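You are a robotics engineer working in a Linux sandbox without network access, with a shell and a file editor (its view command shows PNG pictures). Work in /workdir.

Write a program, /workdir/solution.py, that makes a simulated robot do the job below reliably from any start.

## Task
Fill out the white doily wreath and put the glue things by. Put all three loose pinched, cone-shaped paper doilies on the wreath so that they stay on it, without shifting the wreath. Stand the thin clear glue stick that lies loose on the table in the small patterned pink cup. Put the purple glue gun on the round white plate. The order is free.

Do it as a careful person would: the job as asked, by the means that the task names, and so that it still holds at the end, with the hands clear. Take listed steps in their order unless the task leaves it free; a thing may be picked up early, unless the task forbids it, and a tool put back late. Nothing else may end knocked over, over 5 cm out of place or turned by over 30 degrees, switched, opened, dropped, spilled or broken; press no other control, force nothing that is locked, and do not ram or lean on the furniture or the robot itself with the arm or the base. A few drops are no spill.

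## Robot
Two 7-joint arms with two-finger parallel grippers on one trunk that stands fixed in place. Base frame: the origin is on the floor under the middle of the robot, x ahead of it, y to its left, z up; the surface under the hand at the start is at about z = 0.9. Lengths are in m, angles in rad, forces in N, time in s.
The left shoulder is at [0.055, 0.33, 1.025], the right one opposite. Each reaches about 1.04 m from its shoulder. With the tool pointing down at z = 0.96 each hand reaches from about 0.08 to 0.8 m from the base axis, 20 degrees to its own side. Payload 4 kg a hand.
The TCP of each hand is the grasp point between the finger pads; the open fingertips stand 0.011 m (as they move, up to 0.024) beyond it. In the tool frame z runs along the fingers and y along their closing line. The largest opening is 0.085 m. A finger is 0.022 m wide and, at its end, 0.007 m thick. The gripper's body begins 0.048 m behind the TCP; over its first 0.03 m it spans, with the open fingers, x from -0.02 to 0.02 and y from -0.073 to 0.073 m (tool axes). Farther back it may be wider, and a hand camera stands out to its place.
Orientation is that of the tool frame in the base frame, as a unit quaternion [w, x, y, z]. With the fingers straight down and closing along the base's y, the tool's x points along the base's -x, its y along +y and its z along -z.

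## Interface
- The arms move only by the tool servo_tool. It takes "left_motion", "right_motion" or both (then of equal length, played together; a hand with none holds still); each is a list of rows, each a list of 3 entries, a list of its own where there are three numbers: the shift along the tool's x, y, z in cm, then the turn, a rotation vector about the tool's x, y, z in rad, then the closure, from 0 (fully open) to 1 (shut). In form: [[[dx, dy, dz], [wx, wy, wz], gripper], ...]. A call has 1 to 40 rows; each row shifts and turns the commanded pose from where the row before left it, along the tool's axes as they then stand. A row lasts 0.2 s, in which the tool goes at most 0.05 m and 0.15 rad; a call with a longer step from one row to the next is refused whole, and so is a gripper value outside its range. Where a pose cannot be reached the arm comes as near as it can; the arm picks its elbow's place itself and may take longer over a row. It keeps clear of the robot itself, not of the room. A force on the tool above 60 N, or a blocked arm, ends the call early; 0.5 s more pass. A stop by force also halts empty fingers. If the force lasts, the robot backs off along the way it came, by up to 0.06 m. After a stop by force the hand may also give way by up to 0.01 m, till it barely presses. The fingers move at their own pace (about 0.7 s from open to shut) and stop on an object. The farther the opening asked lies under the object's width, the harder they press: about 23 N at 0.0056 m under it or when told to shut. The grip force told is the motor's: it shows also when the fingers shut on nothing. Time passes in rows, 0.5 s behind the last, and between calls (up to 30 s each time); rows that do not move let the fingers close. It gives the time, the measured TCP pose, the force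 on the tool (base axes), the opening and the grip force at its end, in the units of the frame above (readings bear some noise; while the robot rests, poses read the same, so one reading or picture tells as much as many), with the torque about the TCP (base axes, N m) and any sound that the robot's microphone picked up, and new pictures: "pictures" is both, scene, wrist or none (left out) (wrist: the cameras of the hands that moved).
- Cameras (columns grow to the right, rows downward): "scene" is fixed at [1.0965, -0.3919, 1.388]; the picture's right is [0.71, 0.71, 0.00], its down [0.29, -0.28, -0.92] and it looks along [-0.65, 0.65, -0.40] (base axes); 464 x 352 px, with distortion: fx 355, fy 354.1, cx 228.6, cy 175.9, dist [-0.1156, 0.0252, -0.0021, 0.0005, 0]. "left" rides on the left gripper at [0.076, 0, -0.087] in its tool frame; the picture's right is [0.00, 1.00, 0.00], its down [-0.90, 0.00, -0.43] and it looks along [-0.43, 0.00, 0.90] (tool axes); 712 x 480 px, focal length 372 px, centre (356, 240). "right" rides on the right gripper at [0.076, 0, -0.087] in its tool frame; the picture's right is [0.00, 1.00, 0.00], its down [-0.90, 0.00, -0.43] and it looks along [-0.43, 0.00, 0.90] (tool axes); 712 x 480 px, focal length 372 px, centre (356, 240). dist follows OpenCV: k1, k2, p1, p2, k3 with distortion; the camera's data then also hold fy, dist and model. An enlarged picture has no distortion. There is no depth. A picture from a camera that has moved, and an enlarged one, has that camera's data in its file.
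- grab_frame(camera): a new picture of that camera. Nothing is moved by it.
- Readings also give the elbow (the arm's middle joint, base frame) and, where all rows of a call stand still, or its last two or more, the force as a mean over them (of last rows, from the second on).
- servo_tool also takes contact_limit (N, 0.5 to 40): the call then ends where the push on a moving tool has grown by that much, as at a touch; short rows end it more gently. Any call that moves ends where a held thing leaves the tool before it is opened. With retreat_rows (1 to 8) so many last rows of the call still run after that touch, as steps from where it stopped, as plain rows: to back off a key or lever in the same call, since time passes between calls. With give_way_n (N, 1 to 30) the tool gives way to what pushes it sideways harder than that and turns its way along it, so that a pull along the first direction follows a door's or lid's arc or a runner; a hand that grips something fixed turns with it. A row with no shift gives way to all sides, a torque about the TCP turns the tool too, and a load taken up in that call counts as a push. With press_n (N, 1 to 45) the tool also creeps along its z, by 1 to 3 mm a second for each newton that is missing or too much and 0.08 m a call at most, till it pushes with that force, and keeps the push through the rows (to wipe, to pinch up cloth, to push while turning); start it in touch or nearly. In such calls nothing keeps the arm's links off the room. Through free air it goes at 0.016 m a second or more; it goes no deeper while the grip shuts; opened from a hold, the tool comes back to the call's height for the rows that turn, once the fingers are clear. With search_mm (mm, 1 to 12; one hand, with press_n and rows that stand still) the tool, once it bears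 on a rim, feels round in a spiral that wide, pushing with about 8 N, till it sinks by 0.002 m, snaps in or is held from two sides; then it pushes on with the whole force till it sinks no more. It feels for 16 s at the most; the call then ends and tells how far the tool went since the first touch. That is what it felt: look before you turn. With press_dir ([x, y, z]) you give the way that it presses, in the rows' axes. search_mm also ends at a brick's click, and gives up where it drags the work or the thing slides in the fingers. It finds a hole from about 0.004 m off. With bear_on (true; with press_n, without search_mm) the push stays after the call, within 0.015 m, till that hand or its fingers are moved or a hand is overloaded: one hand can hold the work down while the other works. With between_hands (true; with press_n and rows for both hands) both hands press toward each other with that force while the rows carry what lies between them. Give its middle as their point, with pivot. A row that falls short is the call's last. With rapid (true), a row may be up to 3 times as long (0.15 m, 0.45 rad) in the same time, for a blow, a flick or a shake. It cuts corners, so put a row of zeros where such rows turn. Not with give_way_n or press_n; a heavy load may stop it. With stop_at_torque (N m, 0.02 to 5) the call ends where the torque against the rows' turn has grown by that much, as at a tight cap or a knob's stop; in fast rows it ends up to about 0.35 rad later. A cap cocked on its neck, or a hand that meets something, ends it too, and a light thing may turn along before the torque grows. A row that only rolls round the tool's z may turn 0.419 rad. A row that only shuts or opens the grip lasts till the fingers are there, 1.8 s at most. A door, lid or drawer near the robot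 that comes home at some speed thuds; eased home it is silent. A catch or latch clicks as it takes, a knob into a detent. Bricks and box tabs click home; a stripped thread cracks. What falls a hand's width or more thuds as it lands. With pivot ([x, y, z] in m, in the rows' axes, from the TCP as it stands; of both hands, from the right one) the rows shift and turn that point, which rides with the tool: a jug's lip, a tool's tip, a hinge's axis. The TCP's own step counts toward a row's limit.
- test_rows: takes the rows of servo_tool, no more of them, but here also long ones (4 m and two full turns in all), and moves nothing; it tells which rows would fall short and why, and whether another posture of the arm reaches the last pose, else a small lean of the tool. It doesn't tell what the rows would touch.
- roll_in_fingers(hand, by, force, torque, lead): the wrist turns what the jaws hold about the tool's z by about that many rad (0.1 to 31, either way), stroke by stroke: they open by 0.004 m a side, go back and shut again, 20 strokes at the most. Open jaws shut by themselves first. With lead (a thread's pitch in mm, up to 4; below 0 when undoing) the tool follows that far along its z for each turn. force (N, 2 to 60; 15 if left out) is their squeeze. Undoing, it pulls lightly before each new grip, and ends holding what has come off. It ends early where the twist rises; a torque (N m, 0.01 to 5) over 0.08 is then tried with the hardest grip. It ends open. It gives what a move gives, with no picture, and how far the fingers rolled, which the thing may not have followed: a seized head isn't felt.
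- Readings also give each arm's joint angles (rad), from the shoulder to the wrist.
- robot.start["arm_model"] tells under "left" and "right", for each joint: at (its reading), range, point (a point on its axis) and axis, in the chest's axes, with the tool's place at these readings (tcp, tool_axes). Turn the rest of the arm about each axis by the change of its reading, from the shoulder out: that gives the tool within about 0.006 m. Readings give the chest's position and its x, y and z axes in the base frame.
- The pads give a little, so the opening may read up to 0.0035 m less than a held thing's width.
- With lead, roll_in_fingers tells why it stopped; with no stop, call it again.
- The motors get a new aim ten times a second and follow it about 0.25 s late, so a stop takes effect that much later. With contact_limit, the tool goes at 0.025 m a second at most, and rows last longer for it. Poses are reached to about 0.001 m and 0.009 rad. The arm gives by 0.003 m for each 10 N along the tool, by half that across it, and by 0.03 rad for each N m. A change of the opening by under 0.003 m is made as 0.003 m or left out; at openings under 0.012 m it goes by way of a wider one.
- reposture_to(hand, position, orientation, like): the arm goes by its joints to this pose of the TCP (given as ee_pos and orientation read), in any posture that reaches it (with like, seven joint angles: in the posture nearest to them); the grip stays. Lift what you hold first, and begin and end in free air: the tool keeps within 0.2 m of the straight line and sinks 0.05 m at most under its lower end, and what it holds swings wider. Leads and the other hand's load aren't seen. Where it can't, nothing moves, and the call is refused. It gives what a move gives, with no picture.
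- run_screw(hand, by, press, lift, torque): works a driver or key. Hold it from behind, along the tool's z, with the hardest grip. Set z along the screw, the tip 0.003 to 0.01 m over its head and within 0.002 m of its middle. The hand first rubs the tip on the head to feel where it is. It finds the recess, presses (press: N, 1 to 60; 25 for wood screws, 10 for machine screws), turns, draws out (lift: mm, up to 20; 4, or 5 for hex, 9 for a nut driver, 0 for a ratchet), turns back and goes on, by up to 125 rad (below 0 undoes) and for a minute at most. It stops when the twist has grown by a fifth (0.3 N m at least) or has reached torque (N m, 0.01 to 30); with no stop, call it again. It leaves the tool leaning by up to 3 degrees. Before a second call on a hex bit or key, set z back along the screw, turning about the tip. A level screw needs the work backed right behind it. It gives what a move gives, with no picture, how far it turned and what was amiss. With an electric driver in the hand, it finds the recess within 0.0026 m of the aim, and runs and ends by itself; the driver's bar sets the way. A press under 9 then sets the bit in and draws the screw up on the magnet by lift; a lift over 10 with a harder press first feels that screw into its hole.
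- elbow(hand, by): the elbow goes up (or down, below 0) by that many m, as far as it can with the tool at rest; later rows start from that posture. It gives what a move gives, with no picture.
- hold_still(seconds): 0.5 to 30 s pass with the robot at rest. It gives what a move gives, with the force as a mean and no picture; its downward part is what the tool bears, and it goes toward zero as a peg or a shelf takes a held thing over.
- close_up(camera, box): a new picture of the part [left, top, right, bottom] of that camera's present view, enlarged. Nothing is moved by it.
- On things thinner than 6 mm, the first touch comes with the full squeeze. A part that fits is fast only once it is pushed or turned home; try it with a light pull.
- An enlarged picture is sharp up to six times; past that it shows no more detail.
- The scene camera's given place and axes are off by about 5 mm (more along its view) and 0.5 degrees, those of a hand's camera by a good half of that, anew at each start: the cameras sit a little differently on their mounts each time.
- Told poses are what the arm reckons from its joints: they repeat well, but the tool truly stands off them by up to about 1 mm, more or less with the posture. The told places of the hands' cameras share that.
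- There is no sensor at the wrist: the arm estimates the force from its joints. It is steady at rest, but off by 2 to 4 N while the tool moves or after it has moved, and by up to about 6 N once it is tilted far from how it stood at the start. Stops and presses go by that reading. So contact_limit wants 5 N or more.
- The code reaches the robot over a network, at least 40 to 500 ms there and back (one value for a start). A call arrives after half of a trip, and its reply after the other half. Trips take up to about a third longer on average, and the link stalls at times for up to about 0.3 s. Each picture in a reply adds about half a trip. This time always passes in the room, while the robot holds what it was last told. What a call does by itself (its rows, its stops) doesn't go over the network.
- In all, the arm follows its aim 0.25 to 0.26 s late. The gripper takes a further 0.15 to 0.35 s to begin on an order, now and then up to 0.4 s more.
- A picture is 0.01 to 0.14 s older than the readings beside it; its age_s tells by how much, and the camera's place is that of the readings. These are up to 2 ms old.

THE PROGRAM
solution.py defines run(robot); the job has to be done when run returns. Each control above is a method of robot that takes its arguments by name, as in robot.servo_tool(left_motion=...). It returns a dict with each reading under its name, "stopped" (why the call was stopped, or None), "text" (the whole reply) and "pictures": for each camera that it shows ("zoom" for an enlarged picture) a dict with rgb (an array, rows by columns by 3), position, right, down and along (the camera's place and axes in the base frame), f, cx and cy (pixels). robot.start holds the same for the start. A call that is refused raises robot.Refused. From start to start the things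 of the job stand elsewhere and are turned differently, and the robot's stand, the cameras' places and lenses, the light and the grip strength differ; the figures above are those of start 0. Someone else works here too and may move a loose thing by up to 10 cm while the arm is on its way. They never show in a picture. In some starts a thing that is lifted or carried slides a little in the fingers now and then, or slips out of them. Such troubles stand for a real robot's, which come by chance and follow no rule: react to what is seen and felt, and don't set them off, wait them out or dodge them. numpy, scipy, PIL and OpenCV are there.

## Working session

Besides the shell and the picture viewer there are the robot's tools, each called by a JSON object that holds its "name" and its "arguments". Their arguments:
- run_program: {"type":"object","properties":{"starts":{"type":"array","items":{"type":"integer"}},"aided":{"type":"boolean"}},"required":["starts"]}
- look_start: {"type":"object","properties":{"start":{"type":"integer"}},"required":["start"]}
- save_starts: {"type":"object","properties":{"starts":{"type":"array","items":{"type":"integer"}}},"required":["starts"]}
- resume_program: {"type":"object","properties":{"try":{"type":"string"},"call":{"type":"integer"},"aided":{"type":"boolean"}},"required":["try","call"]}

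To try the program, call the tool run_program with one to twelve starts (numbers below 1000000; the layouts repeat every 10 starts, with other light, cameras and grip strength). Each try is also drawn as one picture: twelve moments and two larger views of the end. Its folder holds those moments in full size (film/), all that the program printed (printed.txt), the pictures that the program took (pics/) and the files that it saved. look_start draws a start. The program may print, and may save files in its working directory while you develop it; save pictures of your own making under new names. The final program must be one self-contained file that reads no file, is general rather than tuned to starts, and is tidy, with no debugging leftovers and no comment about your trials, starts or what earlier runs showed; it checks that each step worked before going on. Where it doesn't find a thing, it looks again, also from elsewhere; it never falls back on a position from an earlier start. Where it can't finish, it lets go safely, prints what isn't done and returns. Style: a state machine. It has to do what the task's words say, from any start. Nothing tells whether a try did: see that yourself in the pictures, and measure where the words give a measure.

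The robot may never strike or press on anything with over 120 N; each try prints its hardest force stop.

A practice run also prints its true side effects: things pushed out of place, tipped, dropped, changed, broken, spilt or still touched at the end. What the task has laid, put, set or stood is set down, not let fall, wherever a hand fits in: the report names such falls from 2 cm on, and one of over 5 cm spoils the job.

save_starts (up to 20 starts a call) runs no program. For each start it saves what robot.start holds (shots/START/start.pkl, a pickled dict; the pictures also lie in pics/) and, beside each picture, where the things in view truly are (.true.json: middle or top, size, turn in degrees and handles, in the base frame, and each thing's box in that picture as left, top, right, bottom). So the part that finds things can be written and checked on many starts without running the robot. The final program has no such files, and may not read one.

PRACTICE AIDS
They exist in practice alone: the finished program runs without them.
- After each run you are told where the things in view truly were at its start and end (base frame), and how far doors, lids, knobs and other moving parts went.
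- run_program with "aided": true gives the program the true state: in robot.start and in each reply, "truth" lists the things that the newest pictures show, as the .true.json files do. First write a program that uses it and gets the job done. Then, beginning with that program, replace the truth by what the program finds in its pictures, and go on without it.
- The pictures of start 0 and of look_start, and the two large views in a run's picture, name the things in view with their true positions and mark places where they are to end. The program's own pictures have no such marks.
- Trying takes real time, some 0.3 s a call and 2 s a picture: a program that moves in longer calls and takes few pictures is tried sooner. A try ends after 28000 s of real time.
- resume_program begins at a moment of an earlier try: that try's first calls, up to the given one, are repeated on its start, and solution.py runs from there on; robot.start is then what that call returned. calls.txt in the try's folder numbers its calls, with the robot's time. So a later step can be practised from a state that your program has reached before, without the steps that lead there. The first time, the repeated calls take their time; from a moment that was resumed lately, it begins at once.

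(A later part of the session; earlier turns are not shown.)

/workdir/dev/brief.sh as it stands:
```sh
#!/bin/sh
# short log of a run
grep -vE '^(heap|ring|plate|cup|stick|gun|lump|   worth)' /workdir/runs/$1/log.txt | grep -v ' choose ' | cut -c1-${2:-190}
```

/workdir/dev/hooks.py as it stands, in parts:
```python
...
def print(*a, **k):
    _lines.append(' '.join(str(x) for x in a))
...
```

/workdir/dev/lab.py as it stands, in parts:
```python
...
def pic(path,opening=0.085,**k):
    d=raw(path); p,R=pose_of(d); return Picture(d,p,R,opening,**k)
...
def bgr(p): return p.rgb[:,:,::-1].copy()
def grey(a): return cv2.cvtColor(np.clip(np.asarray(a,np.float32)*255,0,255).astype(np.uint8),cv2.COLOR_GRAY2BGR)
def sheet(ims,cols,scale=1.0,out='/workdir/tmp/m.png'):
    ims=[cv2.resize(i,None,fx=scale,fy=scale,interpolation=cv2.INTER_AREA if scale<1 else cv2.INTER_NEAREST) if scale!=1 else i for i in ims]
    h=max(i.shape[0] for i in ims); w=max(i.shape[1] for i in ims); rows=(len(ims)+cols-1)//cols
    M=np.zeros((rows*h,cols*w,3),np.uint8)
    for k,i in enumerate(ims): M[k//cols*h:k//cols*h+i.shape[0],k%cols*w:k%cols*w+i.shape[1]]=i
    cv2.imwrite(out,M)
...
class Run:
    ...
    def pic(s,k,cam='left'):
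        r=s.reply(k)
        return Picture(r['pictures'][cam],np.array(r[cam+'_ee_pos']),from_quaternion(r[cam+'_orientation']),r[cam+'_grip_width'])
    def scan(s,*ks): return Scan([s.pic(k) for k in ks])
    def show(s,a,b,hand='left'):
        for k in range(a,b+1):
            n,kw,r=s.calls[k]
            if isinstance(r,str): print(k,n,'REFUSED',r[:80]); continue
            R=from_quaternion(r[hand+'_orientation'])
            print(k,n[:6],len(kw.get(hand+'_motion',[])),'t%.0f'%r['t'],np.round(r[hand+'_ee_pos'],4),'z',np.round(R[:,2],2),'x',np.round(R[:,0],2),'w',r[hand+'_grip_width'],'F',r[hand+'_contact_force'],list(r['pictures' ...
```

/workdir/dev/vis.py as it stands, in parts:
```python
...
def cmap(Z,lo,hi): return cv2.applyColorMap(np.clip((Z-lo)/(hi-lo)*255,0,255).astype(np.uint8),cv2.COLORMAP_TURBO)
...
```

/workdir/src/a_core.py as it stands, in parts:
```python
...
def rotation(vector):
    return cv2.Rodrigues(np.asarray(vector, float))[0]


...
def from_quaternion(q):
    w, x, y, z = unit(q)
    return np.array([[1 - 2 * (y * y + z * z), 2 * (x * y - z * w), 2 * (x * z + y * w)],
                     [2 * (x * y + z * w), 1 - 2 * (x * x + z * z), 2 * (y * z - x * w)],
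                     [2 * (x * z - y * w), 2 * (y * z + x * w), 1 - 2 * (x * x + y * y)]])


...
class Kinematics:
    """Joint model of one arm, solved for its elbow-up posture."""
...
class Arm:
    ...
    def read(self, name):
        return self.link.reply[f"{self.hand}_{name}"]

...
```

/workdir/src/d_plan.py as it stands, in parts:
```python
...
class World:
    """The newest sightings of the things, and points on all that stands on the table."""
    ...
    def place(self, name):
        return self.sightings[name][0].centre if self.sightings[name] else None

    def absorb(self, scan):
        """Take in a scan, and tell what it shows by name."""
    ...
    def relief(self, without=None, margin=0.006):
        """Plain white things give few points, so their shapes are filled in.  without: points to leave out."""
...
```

View /workdir/tmp/m.png

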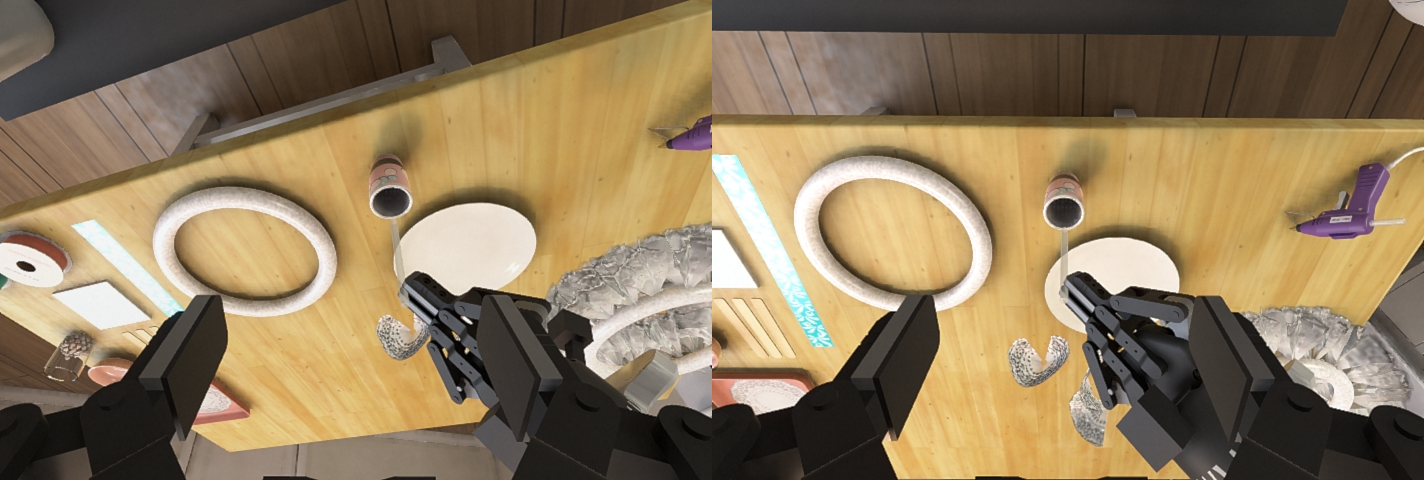

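```bash
cd /workdir && sh dev/brief.sh 010_start9 | head -40; echo; sh dev/brief.sh 010_start6; cat tmp/u8.py
```

```text
[0] #0 survey [0.275 0.37  1.225] 0.0852
[24] #8 look_at_stick [0.222 0.178 1.237] 0.0852
   bar in cup 0.080811895
   bar in cup 0.022977745
   bar in cup 0.025762515
look_at_stick: there is no room to turn the stick
[35] #14 recover [0.243 0.227 1.096] 0.0852
[41] #17 look_at_stick [0.233 0.198 1.236] 0.0852
   bar in cup 0.0658557
   bar in cup 0.022520946
   bar in cup 0.023950256
look_at_stick: there is no room to turn the stick
[51] #23 recover [0.242 0.227 1.096] 0.0852
[56] #26 look_at_stick [0.234 0.197 1.236] 0.0852
   bar in cup 0.06834149
   bar in cup 0.015414836
   bar in cup 0.01876136
look_at_stick: there is no room to turn the stick
[66] #32 recover [0.243 0.228 1.097] 0.0852
[71] #35 look_at_stick [0.234 0.198 1.236] 0.0852
   bar in cup 0.06758685
   bar in cup 0.02137991
   bar in cup 0.022063673
look_at_stick: there is no room to turn the stick
[82] #41 recover [0.243 0.228 1.097] 0.0852
[87] #44 look_at_stick [0.233 0.198 1.236] 0.0852
   bar in cup 0.07570715
   bar in cup 0.017006634
   bar in cup 0.027059438
look_at_stick: there is no room to turn the stick
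[97] #50 recover [0.243 0.228 1.096] 0.0852
Traceback (most recent call last):
  File "solution.py", line 1464, in run
    Job(rec).run()
    ~~~~~~~~~~~~^^
  File "solution.py", line 1102, in run
    if DEBUG: self.log(state.__name__)
              ~~~~~~~~^^^^^^^^^^^^^^^^
  File "solution.py", line 1459, in _log2
    if text == 'choose' and (self.arm.link.reply['t'] > 520 or sum(not l.startswith(('[', ' ', 'stick ', 'cup ', 'plate ', 'gun ', 'heap', 'ring', 'lump', 'held')) for l in _lines) > 4): rai

[0] #0 survey [0.371 0.272 1.207] 0.0851
[21] #8 look_at_stick [0.223 0.178 1.236] 0.0851
   bar in cup 0.04554847
   bar in cup 0.021798074
   bar in cup 0.063813105
[33] #14 turn_stick [0.196 0.143 1.096] 0.0851
   still 1.0
   call 17 stopped: stopped in row 6 (left hand): the force on the tool changed by as much as was asked; the commanded pose now li
   still 0.0
turn_stick: a thing is no longer where it was seen
[46] #18 recover [0.241 0.123 0.925] 0.03
[55] #21 look_at_stick [0.234 0.198 1.236] 0.03
   bar in cup 0.044882234
   bar in cup 0.02220609
   bar in cup 0.062171742
[66] #27 turn_stick [0.201 0.074 1.096] 0.0851
   still 1.0
   call 30 stopped: stopped in row 6 (left hand): the force on the tool changed by as much as was asked; the commanded pose now li
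   still 1.0
[88] #37 look_at_stick [0.268 0.156 0.966] 0.03
   bar in cup 0.05184482
   bar in cup 0.018665675
   bar in cup 0.06253744
[102] #43 lift_stick [0.216 0.167 1.096] 0.0848
   still 1.0
   call 46 stopped: stopped in row 7 (left hand): the force on the tool changed by as much as was asked; the commanded pose now li
   still 1.0
[121] #50 stand_stick [ 0.258 -0.04   1.098] 0.0069
held (np.float32(12.491663), array([-0.009, -0.   ,  0.022]), array([0.719, 0.   , 0.695])) 46.0
[142] #57 look_at_stick [ 0.296 -0.01   1.124] 0.0221
   bar in cup 0.44358656
   bar in cup 0.4898329
   bar in cup 0.46474254
[150] #60 look_at_doilies [ 0.211 -0.032  1.116] 0.0848
   plan [0.633 0.049 0.9  ] [0.606 0.026 0.955] [-0.5   -0.866 -0.   ] [ 0.  0. -1.] 0.042 score -1.3 az 90 lift 0.090
[168] #69 pick_doily [0.609 0.036 1.086] 0.0848
   still 1.0
   still 1.0
[178] #73 lay_doily [0.606 0.026 0.976] 0.0017
   still 1.0
[190] #77 look_at_doilies [0.614 0.459 1.115] 0.0343
   on wreath 638 541 [0.002 0.06  0.085]
   on wreath 4 2 [-0.16   0.063  0.092]
   plan [ 0.598 -0.05   0.9  ] [ 0.587 -0.048  0.961] [-0.75  -0.433 -0.5  ] [ 0.433  0.25  -0.866] 0.042 score 0.8 az 140 lift 0.083
[206] #86 pick_doily [ 0.568 -0.04   1.087] 0.0851
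   still 1.0
   still 1.0
[216] #90 lay_doily [ 0.587 -0.048  0.982] 0.0017
   still 1.0
[228] #94 look_at_doilies [0.483 0.416 1.105] 0.0343
   on wreath 1192 524 [0.001 0.057 0.083]
   on wreath 583 495 [-0.137  0.056  0.147]
   on wreath 1 1 [0.111 0.094 0.064]
   plan [0.756 0.051 0.9  ] [0.781 0.046 0.962] [0.772 0.595 0.224] [ 0.466 -0.289 -0.837] 0.042 score -2.1 az -140 lift 0.082
[255] #109 pick_doily [0.701 0.046 1.075] 0.0848
   still 0.9846860643185299
   still 0.9616
[268] #113 lay_doily [0.781 0.047 0.983] 0.0017
   still 0.9992435703479576
[278] #117 look_at_doilies [0.518 0.252 1.103] 0.0343
   on wreath 1645 530 [0.    0.056 0.086]
   on wreath 1040 518 [-0.141  0.056  0.081]
   on wreath 450 279 [-0.126 -0.103  0.086]
   on wreath 3 3 [0.011 0.167 0.088]
[286] #120 look_at_gun [0.424 0.311 1.332] 0.0851
[299] #126 pick_gun [0.222 0.299 1.097] 0.0851
   still 0.9785202863961814
   still 0.9682926829268292
[309] #129 set_gun_down [0.274 0.326 0.958] 0.0238
   call 131 stopped: stopped in row 14 (left hand): the force on the tool changed by as much as was asked; the commanded pose now l
[320] #133 look_at_gun [0.428 0.058 1.034] 0.0554
[331] #139 inspect [0.371 0.068 1.096] 0.0851
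[343] #145 finish [0.532 0.179 1.263] 0.0851
All done.
exec(open('/workdir/dev/lab.py').read())
# turning + standing plans, wreath confirm
for run,scans in (('009_start0',((3,4,5),(6,7,8),(9,10,11),(12,13,14),(19,20,21),(22,23,24))),('009_start2',((3,4,5),(6,7,8),(9,10,11),(12,13,14))),('009_start7',((3,4,5),(6,7,8),(9,10,11),(12,13,14)))):
    r=Run(run); model=Kinematics(r.calls[0][2],'left'); w=World()
    for ks in scans: s=r.scan(*ks); f=w.absorb(s)
    st=f['stick'][0]; cup=w.place('cup'); t=time.time()
    print(run,'stick',st.centre,'cup',cup,'high',thin_out(w.cloud[(w.cloud[:,2]>0.985)&(apart(w.cloud,w.place('wreath'))>0.22)],0.03).round(3).tolist())
    print('  slanted',slanted_grasp(model,w.relief(),st.centre,st.along) is not None)
    way,o=plan_turning(model,w,st,s.references[0]); print('  turn',[(p.round(3).tolist(),R[:,0].round(2).tolist()) for p,R in way],o,'%.1fs'%(time.time()-t))
    R=leaning_frame(0,SLANT); grip=PAD_CORNER+STICK_RADIUS*R.T@UP
    p,R,side=plan_standing(model,w.relief(without=cup+circle(0.015),margin=0.003),cup,grip,np.array([.707,0,.707]),np.radians(np.arange(0,360,10))); print('  stand',p,R[:,2],np.degrees(side))
DEBUG=True
for run in ('009_start0','009_start2','009_start7'):
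    r=Run(run); L=open(r.dir+'/log.txt').read().splitlines(); import re
    looks=[int(re.search(r'#(\d+)',l)[1]) for l in L if '] #' in l and 'look_at_doilies' in l]
    lays=[int(re.search(r'#(\d+)',l)[1]) for l in L if '] #' in l and 'lay_doily' in l]
    w=World(); print(run)
    for k in looks[:3]+looks[-1:]:
        DEBUG=False; s=r.scan(k+1,k+2,k+3); f=w.absorb(s); DEBUG=True; print('  laid',len(w.doilies_on_wreath(s)),'loose',len(f['doily']))
    skirt=w.bare_wreath[apart(w.bare_wreath,[0,0])>RING_RADIUS]+w.place('wreath')
    for k in lays[:4]:
        if 'left' in r.calls[k+1][2]['pictures']:
            p=r.pic(k+1); p.still_shows(p.thing,skirt,0.012); p.still_shows(p.thing,skirt+[0.06,-0.03,0],0.012)
```

```bash
cd /workdir && sh dev/brief.sh 010_start4 | grep -v 'still\|bar in'
```

```text
[0] #0 survey [0.344 0.421 1.184] 0.0851
[23] #8 look_at_stick [0.222 0.177 1.237] 0.0851
[35] #14 turn_stick [0.152 0.189 1.097] 0.0851
   call 17 stopped: stopped in row 7 (left hand): the force on the tool changed by as much as was asked; the commanded pose now li
[61] #24 look_at_stick [0.286 0.26  0.965] 0.03
[76] #30 lift_stick [0.229 0.256 1.096] 0.0851
   call 33 stopped: stopped in row 6 (left hand): the force on the tool changed by as much as was asked; the commanded pose now li
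[98] #37 stand_stick [0.226 0.069 1.097] 0.0067
held (np.float32(8.917289), array([-0.007, -0.   ,  0.02 ]), array([0.695, 0.   , 0.719])) 44.0
[121] #44 look_at_stick [0.258 0.107 1.126] 0.0218
[129] #47 look_at_doilies [0.178 0.074 1.116] 0.0851
   plan [0.591 0.1   0.9  ] [0.597 0.089 0.97 ] [ 0.425 -0.87   0.25 ] [ 0.346 -0.099 -0.933] 0.042 score -1.2 az 110 lift 0.100
[168] #65 pick_doily [0.565 0.085 1.087] 0.0851
[181] #69 lay_doily [0.598 0.09  0.991] 0.0015
[194] #73 look_at_doilies [0.527 0.532 1.136] 0.0344
   on wreath 531 344 [-0.028  0.166  0.112]
   on wreath 12 8 [-0.121 -0.053  0.1  ]
   plan [ 0.556 -0.002  0.9  ] [ 0.547 -0.005  0.966] [-0.75  -0.433 -0.5  ] [ 0.433  0.25  -0.866] 0.042 score 0.9 az 150 lift 0.083
[276] #112 pick_doily [ 0.537 -0.009  1.087] 0.0851
[287] #116 lay_doily [ 0.547 -0.005  0.986] 0.0015
[301] #120 look_at_doilies [0.428 0.448 1.109] 0.0344
   on wreath 1091 401 [-0.037  0.161  0.119]
   on wreath 495 294 [-0.154  0.037  0.082]
   on wreath 77 22 [-0.142 -0.057  0.091]
   plan [0.712 0.103 0.9  ] [0.732 0.106 0.994] [0.772 0.595 0.224] [ 0.466 -0.289 -0.837] 0.042 score -2.7 az -140 lift 0.090
[322] #129 pick_doily [0.694 0.072 1.087] 0.0851
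[336] #133 lay_doily [0.732 0.106 1.014] 0.0015
[347] #137 look_at_doilies [0.469 0.32  1.142] 0.0344
   on wreath 1372 402 [-0.106 -0.107  0.089]
   on wreath 878 349 [-0.03   0.159  0.11 ]
   on wreath 339 199 [-0.172  0.064  0.095]
   on wreath 14 7 [0.071 0.028 0.065]
[356] #140 look_at_gun [0.382 0.347 1.332] 0.0847
[370] #146 pick_gun [0.176 0.341 1.101] 0.0847
[381] #149 set_gun_down [0.23  0.381 0.959] 0.0237
   call 151 stopped: stopped in row 13 (left hand): the force on the tool changed by as much as was asked; the commanded pose now l
[393] #153 look_at_gun [0.384 0.109 1.035] 0.0548
[405] #159 inspect [0.333 0.115 1.097] 0.0851
[419] #165 finish [0.532 0.178 1.263] 0.0851
All done.
```

```bash
cd /workdir && awk '/#47 look/,/#112 pick/' runs/010_start4/log.txt | cut -c1-200
```

```text
[129] #47 look_at_doilies [0.178 0.074 1.116] 0.0851
heap [0.592 0.41  0.97 ] 0.809184193611145
ring [0.592 0.389 0.98 ] 0.13843446969985962
plate [0.488 0.345 0.92 ] 0.30021345615386963
cup [0.3   0.526 0.969] 0.08780218660831451 False 0.0
stick [0.608 0.154 0.903] 96.82986737710912 0.38041552901268005 0.0145 1.0 [np.False_, np.False_]
stick [0.659 0.151 0.903] 116.88339020668793 0.444571852684021 0.006500000000000001 0.35875624 [np.False_, np.False_]
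stick [0.23  0.919 0.903] 48.128454790989146 0.17329642176628113 0.0 1.0 [np.False_, np.False_]
lump [0.705 0.106 0.9  ] 85 size 0.027 0.049 top 0.927 lace 0.0108 around 0.64
heap [0.587 0.4   0.97 ] 0.8965513110160828
ring [0.596 0.394 0.98 ] 0.13099366426467896
plate [0.799 0.785 0.92 ] 0.2728917598724365
cup [0.328 0.223 0.969] 0.10093975067138672 True 0.0
stick [0.339 0.191 0.903] 23.49126960036375 0.4282064139842987 0.013000000000000001 1.0 [np.False_, np.False_]
stick [0.58  0.064 0.903] 134.07212406061262 0.5115253329277039 0.0 1.0 [np.True_, np.False_]
stick [0.568 0.057 0.903] 131.78029288008932 0.5767577886581421 0.015 1.0 [np.True_, np.False_]
gun [0.23  0.376 0.938] 0.9757233619822947 226 722
lump [ 0.536 -0.003  0.9  ] 621 size 0.072 0.083 top 0.963 lace 0.0334 around 0.75
lump [0.58  0.111 0.9  ] 994 size 0.075 0.096 top 0.973 lace 0.0319 around 0.81
lump [0.709 0.086 0.9  ] 553 size 0.070 0.084 top 0.973 lace 0.0192 around 0.86
heap [0.559 0.391 0.97 ] 0.6209463477134705
ring [0.331 0.385 0.98 ] 0.11187368631362915
plate [0.355 0.633 0.92 ] 0.33700695633888245
cup [0.413 0.492 0.969] 0.08604889363050461 False 0.0
stick [0.413 0.286 0.903] 97.97578296737078 0.3905611038208008 0.013000000000000001 1.0 [np.False_, np.False_]
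stick [0.191 0.387 0.903] 103.70536091867899 0.36807727813720703 0.0155 1.0 [np.False_, np.False_]
stick [0.23  0.364 0.903] 140.9476176021825 0.34400248527526855 0.0145 1.0 [np.True_, np.False_]
gun [0.24  0.362 0.932] 0.9631423711179219 156 577
lump [0.508 0.287 0.9  ] 1710 size 0.115 0.161 top 0.988 lace 0.0124 around 0.41
heap [0.506 0.151 0.97 ] 0.19954320788383484
plate [0.392 0.109 0.92 ] 0.5096868872642517
cup [0.562 0.015 0.969] 0.07322283089160919 False 0.0
stick [ 0.552 -0.038  0.903] 56.14986392282068 0.47914382815361023 0.0135 1.0 [np.True_, np.True_]
stick [0.638 0.3   0.903] 9.167324722093172 0.4168066680431366 0.0 1.0 [np.False_, np.False_]
stick [0.651 0.241 0.903] 3.437746770784939 0.4155033230781555 0.0125 1.0 [np.False_, np.True_]
lump [ 0.537 -0.003  0.9  ] 1146 size 0.078 0.079 top 0.971 lace 0.0393 around 0.94
lump [0.617 0.272 0.9  ] 2681 size 0.139 0.180 top 0.986 lace 0.0135 around 0.66
lump [0.579 0.111 0.9  ] 1680 size 0.077 0.095 top 0.973 lace 0.0352 around 1.00
lump [0.695 0.092 0.9  ] 626 size 0.060 0.076 top 0.950 lace 0.0172 around 0.75
   worth [0.52 0.57 0.58 0.62 0.66 0.7  0.73 0.77 0.8  0.81 0.83 0.85 0.86 0.86 0.86 0.86 0.84 0.81 0.83 0.85 0.86 0.87 0.85 0.81 0.72 0.64 0.66 0.68 0.61 0.44 0.3  0.27 0.29 0.36 0.42 0.5 ] [21, 11, 
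   plan [0.591 0.1   0.9  ] [0.597 0.089 0.97 ] [ 0.425 -0.87   0.25 ] [ 0.346 -0.099 -0.933] 0.042 score -1.2 az 110 lift 0.100
[168] #65 pick_doily [0.565 0.085 1.087] 0.0851
   still 1.0
   still 1.0
[181] #69 lay_doily [0.598 0.09  0.991] 0.0015
   still 1.0
[194] #73 choose [0.527 0.532 1.136] 0.0344
[194] #73 look_at_doilies [0.527 0.532 1.136] 0.0344
heap [0.542 0.394 0.97 ] 0.43417373299598694
ring [0.53  0.487 0.98 ] 0.0427628755569458
plate [0.383 0.11  0.92 ] 0.8290659189224243
cup [0.235 0.05  0.969] 0.10963460057973862 False 0.22580645161290322
stick [0.179 0.411 0.903] 115.7374746164263 0.4811406135559082 0.013000000000000001 1.0 [np.False_, np.False_]
stick [0.213 0.386 0.903] 123.75888374825783 0.49255722761154175 0.016 1.0 [np.False_, np.False_]
stick [0.244 0.754 0.903] 92.81916281119337 0.2710617482662201 0.0125 0.9600218 [np.False_, np.False_]
gun [0.226 0.381 0.936] 0.9728233206224577 252 736
heap [0.527 0.328 0.97 ] 0.25272929668426514
plate [0.386 0.112 0.92 ] 0.8345096707344055
cup [0.238 0.059 0.969] 0.1012583002448082 False 0.2222222222222222
stick [0.163 0.496 0.903] 84.79775367936183 0.6034278273582458 0.006500000000000001 0.9258271 [np.False_, np.False_]
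stick [ 0.252 -0.082  0.903] 26.356058576017865 0.4647962749004364 0.0085 1.0 [np.False_, np.False_]
stick [0.187 0.402 0.903] 120.89409477260372 0.4271242618560791 0.0145 1.0 [np.False_, np.False_]
gun [0.226 0.382 0.937] 0.9749129036544324 245 718
heap [0.525 0.423 0.97 ] 0.41512396931648254
plate [0.383 0.111 0.92 ] 0.9132750034332275
cup [0.214 0.054 0.969] 0.3345692455768585 True 0.6527777777777778
stick [0.219 0.397 0.903] 154.12564689019143 0.5162200927734375 0.0155 1.0 [np.False_, np.False_]
stick [ 0.195 -0.182  0.903] 95.11099399171665 0.37483230233192444 0.015 1.0 [np.False_, np.False_]
stick [ 0.181 -0.192  0.903] 91.1002894258009 0.3726581335067749 0.015 1.0 [np.False_, np.False_]
gun [0.228 0.387 0.914] 0.9275849329409611 187 27
lump [ 0.222 -0.134  0.9  ] 775 size 0.047 0.179 top 0.928 lace 0.0087 around 0.50
heap [0.649 0.236 0.97 ] 0.34554237127304077
plate [0.383 0.106 0.92 ] 0.8511461019515991
cup [0.212 0.054 0.969] 0.2834588885307312 False 0.8472222222222222
stick [ 0.362 -0.284  0.903] 34.377467707849384 0.56150883436203 0.01 1.0 [np.False_, np.False_]
stick [0.541 0.012 0.903] 169.02254956359286 0.41112691164016724 0.013000000000000001 1.0 [np.True_, np.True_]
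stick [ 0.262 -0.3    0.903] 175.3250853100319 0.4177350401878357 0.0155 1.0 [np.False_, np.False_]
lump [0.536 0.252 0.9  ] 2269 size 0.106 0.177 top 0.987 lace 0.0216 around 0.38
lump [ 0.537 -0.007  0.9  ] 659 size 0.071 0.089 top 0.953 lace 0.0303 around 1.00
lump [0.706 0.081 0.9  ] 465 size 0.061 0.081 top 0.935 lace 0.0193 around 0.75
heap [0.72  0.243 0.97 ] 0.11992041766643524
plate [0.384 0.108 0.92 ] 0.8871606588363647
cup [0.649 0.234 0.969] 0.07406315952539444 False 0.0
stick [ 0.351 -0.38   0.903] 153.5526890950606 0.3909173607826233 0.016 1.0 [np.False_, np.False_]
stick [ 0.388 -0.382  0.903] 153.5526890950606 0.41439253091812134 0.0 1.0 [np.False_, np.False_]
stick [ 0.488 -0.4    0.903] 179.33578987594765 0.409146785736084 0.0125 1.0 [np.True_, np.False_]
lump [ 0.415 -0.185  0.9  ] 273 size 0.028 0.072 top 0.926 lace 0.0066 around 0.90
lump [ 0.536 -0.005  0.9  ] 562 size 0.076 0.079 top 0.973 lace 0.0324 around 0.94
lump [0.689 0.327 0.9  ] 1022 size 0.121 0.122 top 0.989 lace 0.0132 around 0.44
lump [0.709 0.086 0.9  ] 1018 size 0.079 0.081 top 0.974 lace 0.0199 around 0.75
heap [0.583 0.386 0.97 ] 0.7757785320281982
ring [0.595 0.392 0.98 ] 0.16136419773101807
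plate [0.385 0.113 0.92 ] 0.9445626735687256
cup [0.719 0.536 0.969] 0.08021140843629837 False 0.0
stick [0.912 0.552 0.903] 177.6169164905552 0.4169006943702698 0.013000000000000001 1.0 [np.False_, np.False_]
stick [0.861 0.574 0.903] 165.5848027928079 0.4371165633201599 0.0115 1.0 [np.False_, np.False_]
stick [ 0.558 -0.037  0.903] 63.02535746439056 0.3670666813850403 0.0135 1.0 [np.True_, np.True_]
lump [ 0.399 -0.139  0.9  ] 549 size 0.039 0.126 top 0.928 lace 0.0078 around 0.91
lump [ 0.538 -0.002  0.9  ] 627 size 0.078 0.078 top 0.973 lace 0.0397 around 0.90
lump [0.709 0.086 0.9  ] 737 size 0.077 0.082 top 0.968 lace 0.0206 around 0.89
heap [0.585 0.403 0.97 ] 0.8955596685409546
ring [0.597 0.394 0.98 ] 0.1356756091117859
plate [0.807 0.785 0.92 ] 0.2809528708457947
cup [0.333 0.225 0.969] 0.10179834812879562 True 0.0
stick [0.342 0.191 0.903] 21.772396214971284 0.4423605501651764 0.013000000000000001 1.0 [np.False_, np.False_]
stick [0.545 0.002 0.903] 129.48846169956605 0.3974044919013977 0.014 1.0 [np.False_, np.True_]
stick [ 0.534 -0.174  0.903] 87.08958485988514 0.24115261435508728 0.0 0.0 [np.False_, np.True_]
gun [0.232 0.374 0.937] 0.9743060255041381 209 649
lump [ 0.537 -0.004  0.9  ] 616 size 0.070 0.084 top 0.963 lace 0.0334 around 0.86
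lump [0.71  0.087 0.9  ] 552 size 0.075 0.082 top 0.974 lace 0.0191 around 0.86
   on wreath 531 344 [-0.028  0.166  0.112]
   on wreath 12 8 [-0.121 -0.053  0.1  ]
heap [0.606 0.354 0.97 ] 0.5961074233055115
ring [0.588 0.39  0.98 ] 0.1245986819267273
plate [0.392 0.116 0.92 ] 0.49408575892448425
cup [0.662 0.285 0.969] 0.0728735700249672 False 0.0
stick [0.438 0.253 0.903] 152.40677350479896 0.4994342029094696 0.0 1.0 [np.False_, np.False_]
stick [0.414 0.186 0.903] 152.97973129992977 0.3919106721878052 0.0 1.0 [np.False_, np.False_]
stick [0.466 0.085 0.903] 80.21409131831524 0.3645120859146118 0.0 1.0 [np.False_, np.False_]
lump [0.534 0.025 0.9  ] 484 size 0.037 0.063 top 0.951 lace 0.0369 around 0.75
heap [0.474 0.12  0.97 ] 0.11661400645971298
plate [0.385 0.11  0.92 ] 0.9679134488105774
cup [ 0.413 -0.061  0.969] 0.09533977508544922 False 0.0
stick [ 0.533 -0.     0.903] 111.1538122553797 0.4073765277862549 0.0 1.0 [np.False_, np.True_]
stick [0.547 0.004 0.903] 114.59155902616465 0.3735164403915405 0.0145 1.0 [np.True_, np.True_]
stick [0.757 0.098 0.903] 60.160568488736445 0.37266674637794495 0.013000000000000001 1.0 [np.False_, np.False_]
lump [ 0.372 -0.131  0.9  ] 1364 size 0.067 0.198 top 0.926 lace 0.0058 around 1.00
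lump [ 0.537 -0.005  0.9  ] 1161 size 0.077 0.079 top 0.970 lace 0.0396 around 0.89
lump [0.694 0.094 0.9  ] 511 size 0.052 0.078 top 0.940 lace 0.0178 around 0.72
heap [0.65  0.121 0.97 ] 0.08690547943115234
plate [0.384 0.108 0.92 ] 0.9660142064094543
cup [ 0.44  -0.087  0.969] 0.08851359039545059 False 0.0
stick [0.53  0.002 0.903] 108.8619810748564 0.4153513014316559 0.0 1.0 [np.False_, np.True_]
stick [0.545 0.005 0.903] 112.29972784564136 0.363097220659256 0.0155 1.0 [np.True_, np.True_]
stick [0.637 0.263 0.903] 55.00394833255903 0.2359929382801056 0.0 1.0 [np.False_, np.False_]
lump [ 0.387 -0.142  0.9  ] 1218 size 0.061 0.173 top 0.928 lace 0.0059 around 1.00
lump [ 0.537 -0.005  0.9  ] 1068 size 0.078 0.079 top 0.970 lace 0.0397 around 0.94
lump [0.705 0.088 0.9  ] 1498 size 0.078 0.081 top 0.961 lace 0.0176 around 0.72
   worth [0.49 0.54 0.56 0.6  0.64 0.69 0.72 0.75 0.8  0.81 0.83 0.84 0.84 0.84 0.84 0.82 0.78 0.76 0.75 0.77 0.78 0.81 0.86 0.83 0.77 0.69 0.69 0.67 0.57 0.41 0.27 0.25 0.27 0.34 0.4  0.46] [22, 15]
   plan [ 0.556 -0.002  0.9  ] [ 0.547 -0.005  0.966] [-0.75  -0.433 -0.5  ] [ 0.433  0.25  -0.866] 0.042 score 0.9 az 150 lift 0.083
[276] #112 pick_doily [ 0.537 -0.009  1.087] 0.0851
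```

```bash
cd /workdir && rm -f tmp/m.png && cat > tmp/v2.py <<'E'
exec(open('/workdir/dev/lab.py').read())
r=Run('010_start6')
r.show(69,80)
for k in range(66,82):
    t=r.calls[k][2].get('truth')
    if t: print(k,[(x['name'][:22],np.round(x['centre'],3).tolist(),x.get('yaw'),x.get('tilt')) for x in t if 'doil' in x['name'] and 'stack' not in x['name']])
ims=[bgr(r.pic(k)) for k in range(69,81) if 'left' in r.calls[k][2]['pictures']]
sheet(ims[:6],2)
E
python3 tmp/v2.py
```

```text
69 servo_ 3 t168 [0.6087 0.0358 1.0858] z [ 0.23 -0.11 -0.97] x [ 0.86 -0.43  0.26] w 0.0848 F [-1.0, -0.8, -0.4] ['left']  
70 servo_ 6 t174 [0.6051 0.0256 1.0098] z [ 0. -0. -1.] x [ 0.87 -0.49  0.  ] w 0.0429 F [-0.6, -0.8, 1.3] ['left']  
71 servo_ 6 t176 [0.6059 0.0258 0.9555] z [ 0.  0. -1.] x [ 0.86 -0.5   0.  ] w 0.0429 F [0.1, -0.7, 1.5] ['left']  
72 servo_ 1 t177 [0.6059 0.0258 0.9557] z [ 0. -0. -1.] x [ 0.86 -0.5   0.  ] w 0.0017 F [0.1, -0.8, 1.6] []  
73 servo_ 2 t178 [0.6061 0.0265 0.9756] z [-0. -0. -1.] x [ 0.86 -0.5  -0.  ] w 0.0017 F [-1.2, 0.0, 0.7] []  
74 servo_ 31 t185 [0.6119 0.4596 1.0694] z [-0.   -0.01 -1.  ] x [ 0.87 -0.49 -0.  ] w 0.0017 F [0.1, 0.6, 1.3] ['left']  
75 servo_ 9 t187 [0.6137 0.4597 1.0456] z [ 0.  0. -1.] x [ 0.87 -0.5   0.  ] w 0.0017 F [-1.1, -0.5, 1.4] []  
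76 servo_ 1 t188 [0.6137 0.4597 1.0457] z [ 0.  0. -1.] x [ 0.87 -0.5   0.  ] w 0.0343 F [-1.2, -0.3, 1.5] []  
77 servo_ 5 t190 [0.6139 0.4591 1.1154] z [ 0.  0. -1.] x [ 0.87 -0.5   0.  ] w 0.0343 F [1.0, 0.2, 0.0] []  
78 servo_ 13 t194 [0.4592 0.3304 1.3321] z [ 0.57  0.01 -0.82] x [0.82 0.   0.57] w 0.0851 F [-3.3, 0.4, 0.5] ['left']  
79 servo_ 2 t195 [0.4262 0.3505 1.3327] z [ 0.57  0.01 -0.82] x [0.82 0.   0.57] w 0.0851 F [-3.2, -0.7, -0.9] ['left']  
80 servo_ 2 t196 [0.4243 0.3108 1.3321] z [ 0.57  0.01 -0.82] x [0.82 0.01 0.57] w 0.0851 F [-3.0, 0.8, -0.1] ['left']  
66 [('pinched doily', [0.633, 0.048, 0.919], None, None), ('doily wreath', [0.643, 0.341, 0.958], 0.0, 0), ('pinched doily', [0.6, -0.055, 0.922], None, None), ('pinched doily', [0.758, 0.048, 0.917], None, None)]
67 [('pinched doily', [0.633, 0.048, 0.919], None, None), ('doily wreath', [0.643, 0.341, 0.958], 0.0, 0), ('pinched doily', [0.6, -0.055, 0.922], None, None), ('pinched doily', [0.758, 0.048, 0.917], None, None)]
68 [('pinched doily', [0.633, 0.048, 0.919], None, None), ('doily wreath', [0.643, 0.341, 0.958], 0.0, 0), ('pinched doily', [0.6, -0.055, 0.922], None, None), ('pinched doily', [0.758, 0.048, 0.917], None, None)]
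69 [('pinched doily', [0.633, 0.048, 0.919], None, None), ('doily wreath', [0.643, 0.341, 0.958], 0.0, 0), ('pinched doily', [0.6, -0.055, 0.922], None, None), ('pinched doily', [0.758, 0.048, 0.917], None, None)]
70 [('pinched doily', [0.633, 0.048, 0.919], None, None), ('doily wreath', [0.643, 0.341, 0.958], 0.0, 0), ('pinched doily', [0.6, -0.055, 0.922], None, None), ('pinched doily', [0.758, 0.048, 0.917], None, None)]
71 [('pinched doily', [0.633, 0.048, 0.919], None, None), ('doily wreath', [0.643, 0.341, 0.958], 0.0, 0), ('pinched doily', [0.6, -0.055, 0.922], None, None), ('pinched doily', [0.758, 0.048, 0.917], None, None)]
72 [('pinched doily', [0.631, 0.034, 0.92], None, None), ('doily wreath', [0.643, 0.341, 0.958], 0.0, 0), ('pinched doily', [0.6, -0.055, 0.922], None, None), ('pinched doily', [0.758, 0.048, 0.917], None, None)]
73 [('pinched doily', [0.629, 0.03, 0.933], None, None), ('doily wreath', [0.643, 0.341, 0.958], 0.0, 0), ('pinched doily', [0.6, -0.055, 0.922], None, None), ('pinched doily', [0.758, 0.048, 0.917], None, None)]
74 [('pinched doily', [0.625, 0.435, 1.025], None, None), ('doily wreath', [0.642, 0.342, 0.958], -1.0, 0), ('pinched doily', [0.6, -0.055, 0.922], None, None), ('pinched doily', [0.758, 0.048, 0.917], None, None)]
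75 [('pinched doily', [0.627, 0.432, 1.005], None, None), ('doily wreath', [0.642, 0.342, 0.958], -1.0, 0), ('pinched doily', [0.6, -0.055, 0.922], None, None), ('pinched doily', [0.758, 0.048, 0.917], None, None)]
76 [('pinched doily', [0.644, 0.409, 0.986], None, None), ('doily wreath', [0.642, 0.342, 0.958], -1.0, 0), ('pinched doily', [0.6, -0.055, 0.922], None, None), ('pinched doily', [0.758, 0.048, 0.917], None, None)]
77 [('pinched doily', [0.655, 0.39, 0.971], None, None), ('doily wreath', [0.642, 0.342, 0.958], -1.0, 0), ('pinched doily', [0.6, -0.055, 0.922], None, None), ('pinched doily', [0.758, 0.048, 0.917], None, None)]
78 [('pinched doily', [0.655, 0.39, 0.971], None, None), ('doily wreath', [0.642, 0.342, 0.958], -1.0, 0), ('pinched doily', [0.6, -0.055, 0.922], None, None), ('pinched doily', [0.758, 0.048, 0.917], None, None)]
79 [('pinched doily', [0.655, 0.39, 0.971], None, None), ('doily wreath', [0.642, 0.342, 0.958], -1.0, 0), ('pinched doily', [0.6, -0.055, 0.922], None, None), ('pinched doily', [0.758, 0.048, 0.917], None, None)]
80 [('pinched doily', [0.655, 0.39, 0.971], None, None), ('doily wreath', [0.642, 0.342, 0.958], -1.0, 0), ('pinched doily', [0.6, -0.055, 0.922], None, None), ('pinched doily', [0.758, 0.048, 0.917], None, None)]
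81 [('pinched doily', [0.655, 0.39, 0.971], None, None), ('doily wreath', [0.642, 0.342, 0.958], -1.0, 0), ('pinched doily', [0.6, -0.055, 0.922], None, None), ('pinched doily', [0.758, 0.048, 0.917], None, None)]
```

View /workdir/tmp/m.png

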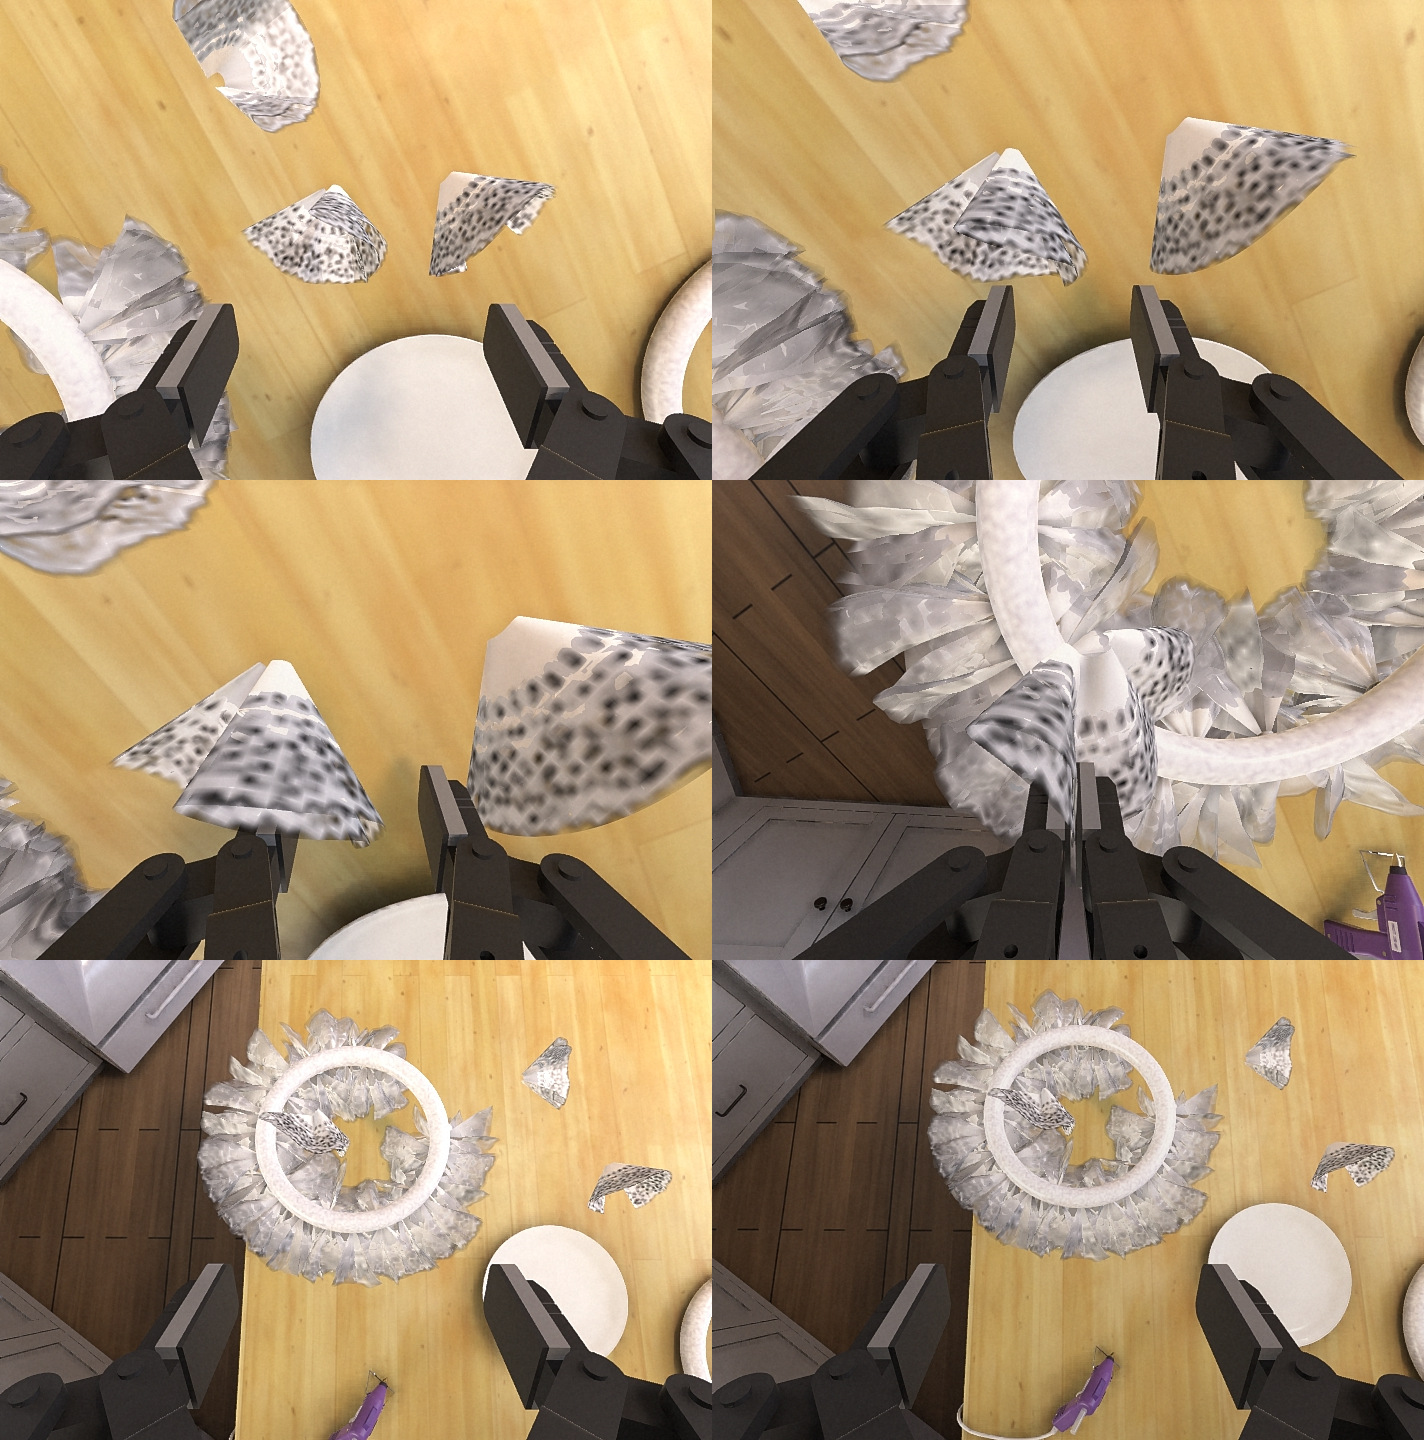

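```bash
cd /workdir && rm -f tmp/m.png && cat > tmp/v3.py <<'E'
exec(open('/workdir/dev/lab.py').read())
r=Run('010_start6')
for k in range(71,78):
    t=r.calls[k][2].get('truth'); p=np.array(r.calls[k][2]['left_ee_pos'])
    x=[x for x in t if 'pinched' in x['name']][0]
    print(k,{a:(np.round(np.array(b)-p,3).tolist() if a in('centre','corners') else b) for a,b in x.items() if a not in('box','name')})
n,kw,_=r.calls[74]; p=np.array(r.calls[73][2]['left_ee_pos']); R=from_quaternion(r.calls[73][2]['left_orientation'])
out=[]
for s,w,g in kw['left_motion']:
    p=p+R@np.array(s)/100; R=R@rotation(w); out.append(p.round(3).tolist())
print(out)
r=Run('010_start9'); model=Kinematics(r.calls[0][2],'left'); w=World()
for ks in ((3,4,5),(6,7,8),(9,10,11),(12,13,14)): s=r.scan(*ks); f=w.absorb(s)
st=f['stick'][0]; print(st, w.place('cup'),w.place('plate'),w.place('gun'))
rel=w.relief(); g=rel.grid[100:280,270:480]
sheet([bgr(s.references[0]),grey(s.references[0].top),cv2.resize(cmap(np.maximum(g,0.89),0.89,1.0),None,fx=2.6,fy=2.6,interpolation=0),bgr(r.pic(6))],2)
pickle.dump((w.cloud,),open('/workdir/tmp/x.pkl','wb'))
E
python3 tmp/v3.py
```

```text
71 {'centre': [0.027, 0.022, -0.036], 'corners': [[0.05, 0.087, -0.044], [-0.01, 0.057, -0.05], [-0.008, -0.004, -0.002], [0.05, 0.004, -0.045]], 'top_z': 0.981, 'own_corners': [[0.605, 0.024, 0.962], [0.608, 0.092, 0.921], [0.619, 0.102, 0.906], [0.598, 0.022, 0.954]], 'lies_open': 0.33}
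72 {'centre': [0.025, 0.008, -0.036], 'corners': [[-0.006, 0.048, -0.046], [-0.025, 0.012, -0.029], [0.044, -0.017, -0.048], [0.06, 0.065, -0.035]], 'top_z': 0.979, 'own_corners': [[0.605, 0.027, 0.963], [0.614, 0.081, 0.923], [0.628, 0.089, 0.912], [0.599, 0.03, 0.957]], 'lies_open': 0.28}
73 {'centre': [0.023, 0.003, -0.043], 'corners': [[-0.001, 0.048, -0.053], [-0.03, 0.012, -0.043], [0.041, -0.02, -0.049], [0.056, 0.06, -0.052]], 'top_z': 0.998, 'own_corners': [[0.605, 0.027, 0.982], [0.611, 0.078, 0.924], [0.621, 0.082, 0.908], [0.599, 0.03, 0.976]], 'lies_open': 0.27}
74 {'centre': [0.013, -0.025, -0.044], 'corners': [[-0.02, 0.011, -0.018], [-0.038, -0.029, -0.069], [0.006, -0.071, -0.107], [0.051, -0.003, 0.02]], 'top_z': 1.092, 'own_corners': [[0.611, 0.46, 1.076], [0.582, 0.425, 0.982], [0.589, 0.409, 0.979], [0.605, 0.463, 1.07]], 'lies_open': 0.26}
75 {'centre': [0.013, -0.028, -0.041], 'corners': [[-0.02, 0.011, -0.019], [-0.038, -0.039, -0.061], [0.002, -0.091, -0.085], [0.05, -0.002, 0.02]], 'top_z': 1.068, 'own_corners': [[0.613, 0.46, 1.052], [0.583, 0.415, 0.967], [0.59, 0.397, 0.968], [0.607, 0.463, 1.046]], 'lies_open': 0.3}
76 {'centre': [0.03, -0.051, -0.06], 'corners': [[0.054, 0.021, -0.046], [-0.004, -0.009, -0.043], [-0.017, -0.078, -0.061], [0.044, -0.107, -0.109]], 'top_z': 1.019, 'own_corners': [[0.619, 0.458, 1.008], [0.611, 0.378, 0.951], [0.623, 0.362, 0.952], [0.612, 0.451, 1.006]], 'lies_open': 0.42}
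77 {'centre': [0.041, -0.069, -0.144], 'corners': [[0.042, 0.002, -0.115], [-0.003, -0.079, -0.117], [0.038, -0.114, -0.194], [0.071, -0.069, -0.15]], 'top_z': 1.02, 'own_corners': [[0.626, 0.417, 1.014], [0.623, 0.358, 0.939], [0.639, 0.348, 0.93], [0.623, 0.409, 1.012]], 'lies_open': 0.31}
[[0.606, 0.026, 0.977], [0.606, 0.035, 0.994], [0.606, 0.043, 1.01], [0.607, 0.051, 1.026], [0.607, 0.06, 1.042], [0.607, 0.076, 1.049], [0.607, 0.093, 1.055], [0.608, 0.11, 1.061], [0.608, 0.126, 1.064], [0.608, 0.143, 1.066], [0.608, 0.16, 1.068], [0.609, 0.176, 1.069], [0.609, 0.193, 1.069], [0.609, 0.21, 1.07], [0.61, 0.226, 1.07], [0.61, 0.243, 1.071], [0.61, 0.26, 1.071], [0.61, 0.276, 1.072], [0.611, 0.293, 1.072], [0.611, 0.31, 1.073], [0.611, 0.326, 1.073], [0.612, 0.343, 1.074], [0.612, 0.36, 1.074], [0.612, 0.376, 1.075], [0.612, 0.393, 1.075], [0.613, 0.41, 1.075], [0.613, 0.426, 1.076], [0.613, 0.443, 1.076], [0.614, 0.459, 1.077], [0.614, 0.459, 1.07], [0.614, 0.459, 1.07]]
namespace(centre=array([0.2976, 0.2294, 0.9   ]), along=array([-0.1684,  0.9857,  0.    ])) [0.2897 0.1387 0.9   ] [0.4848 0.1588 0.9   ] [0.3332 0.4383 0.9   ]
```

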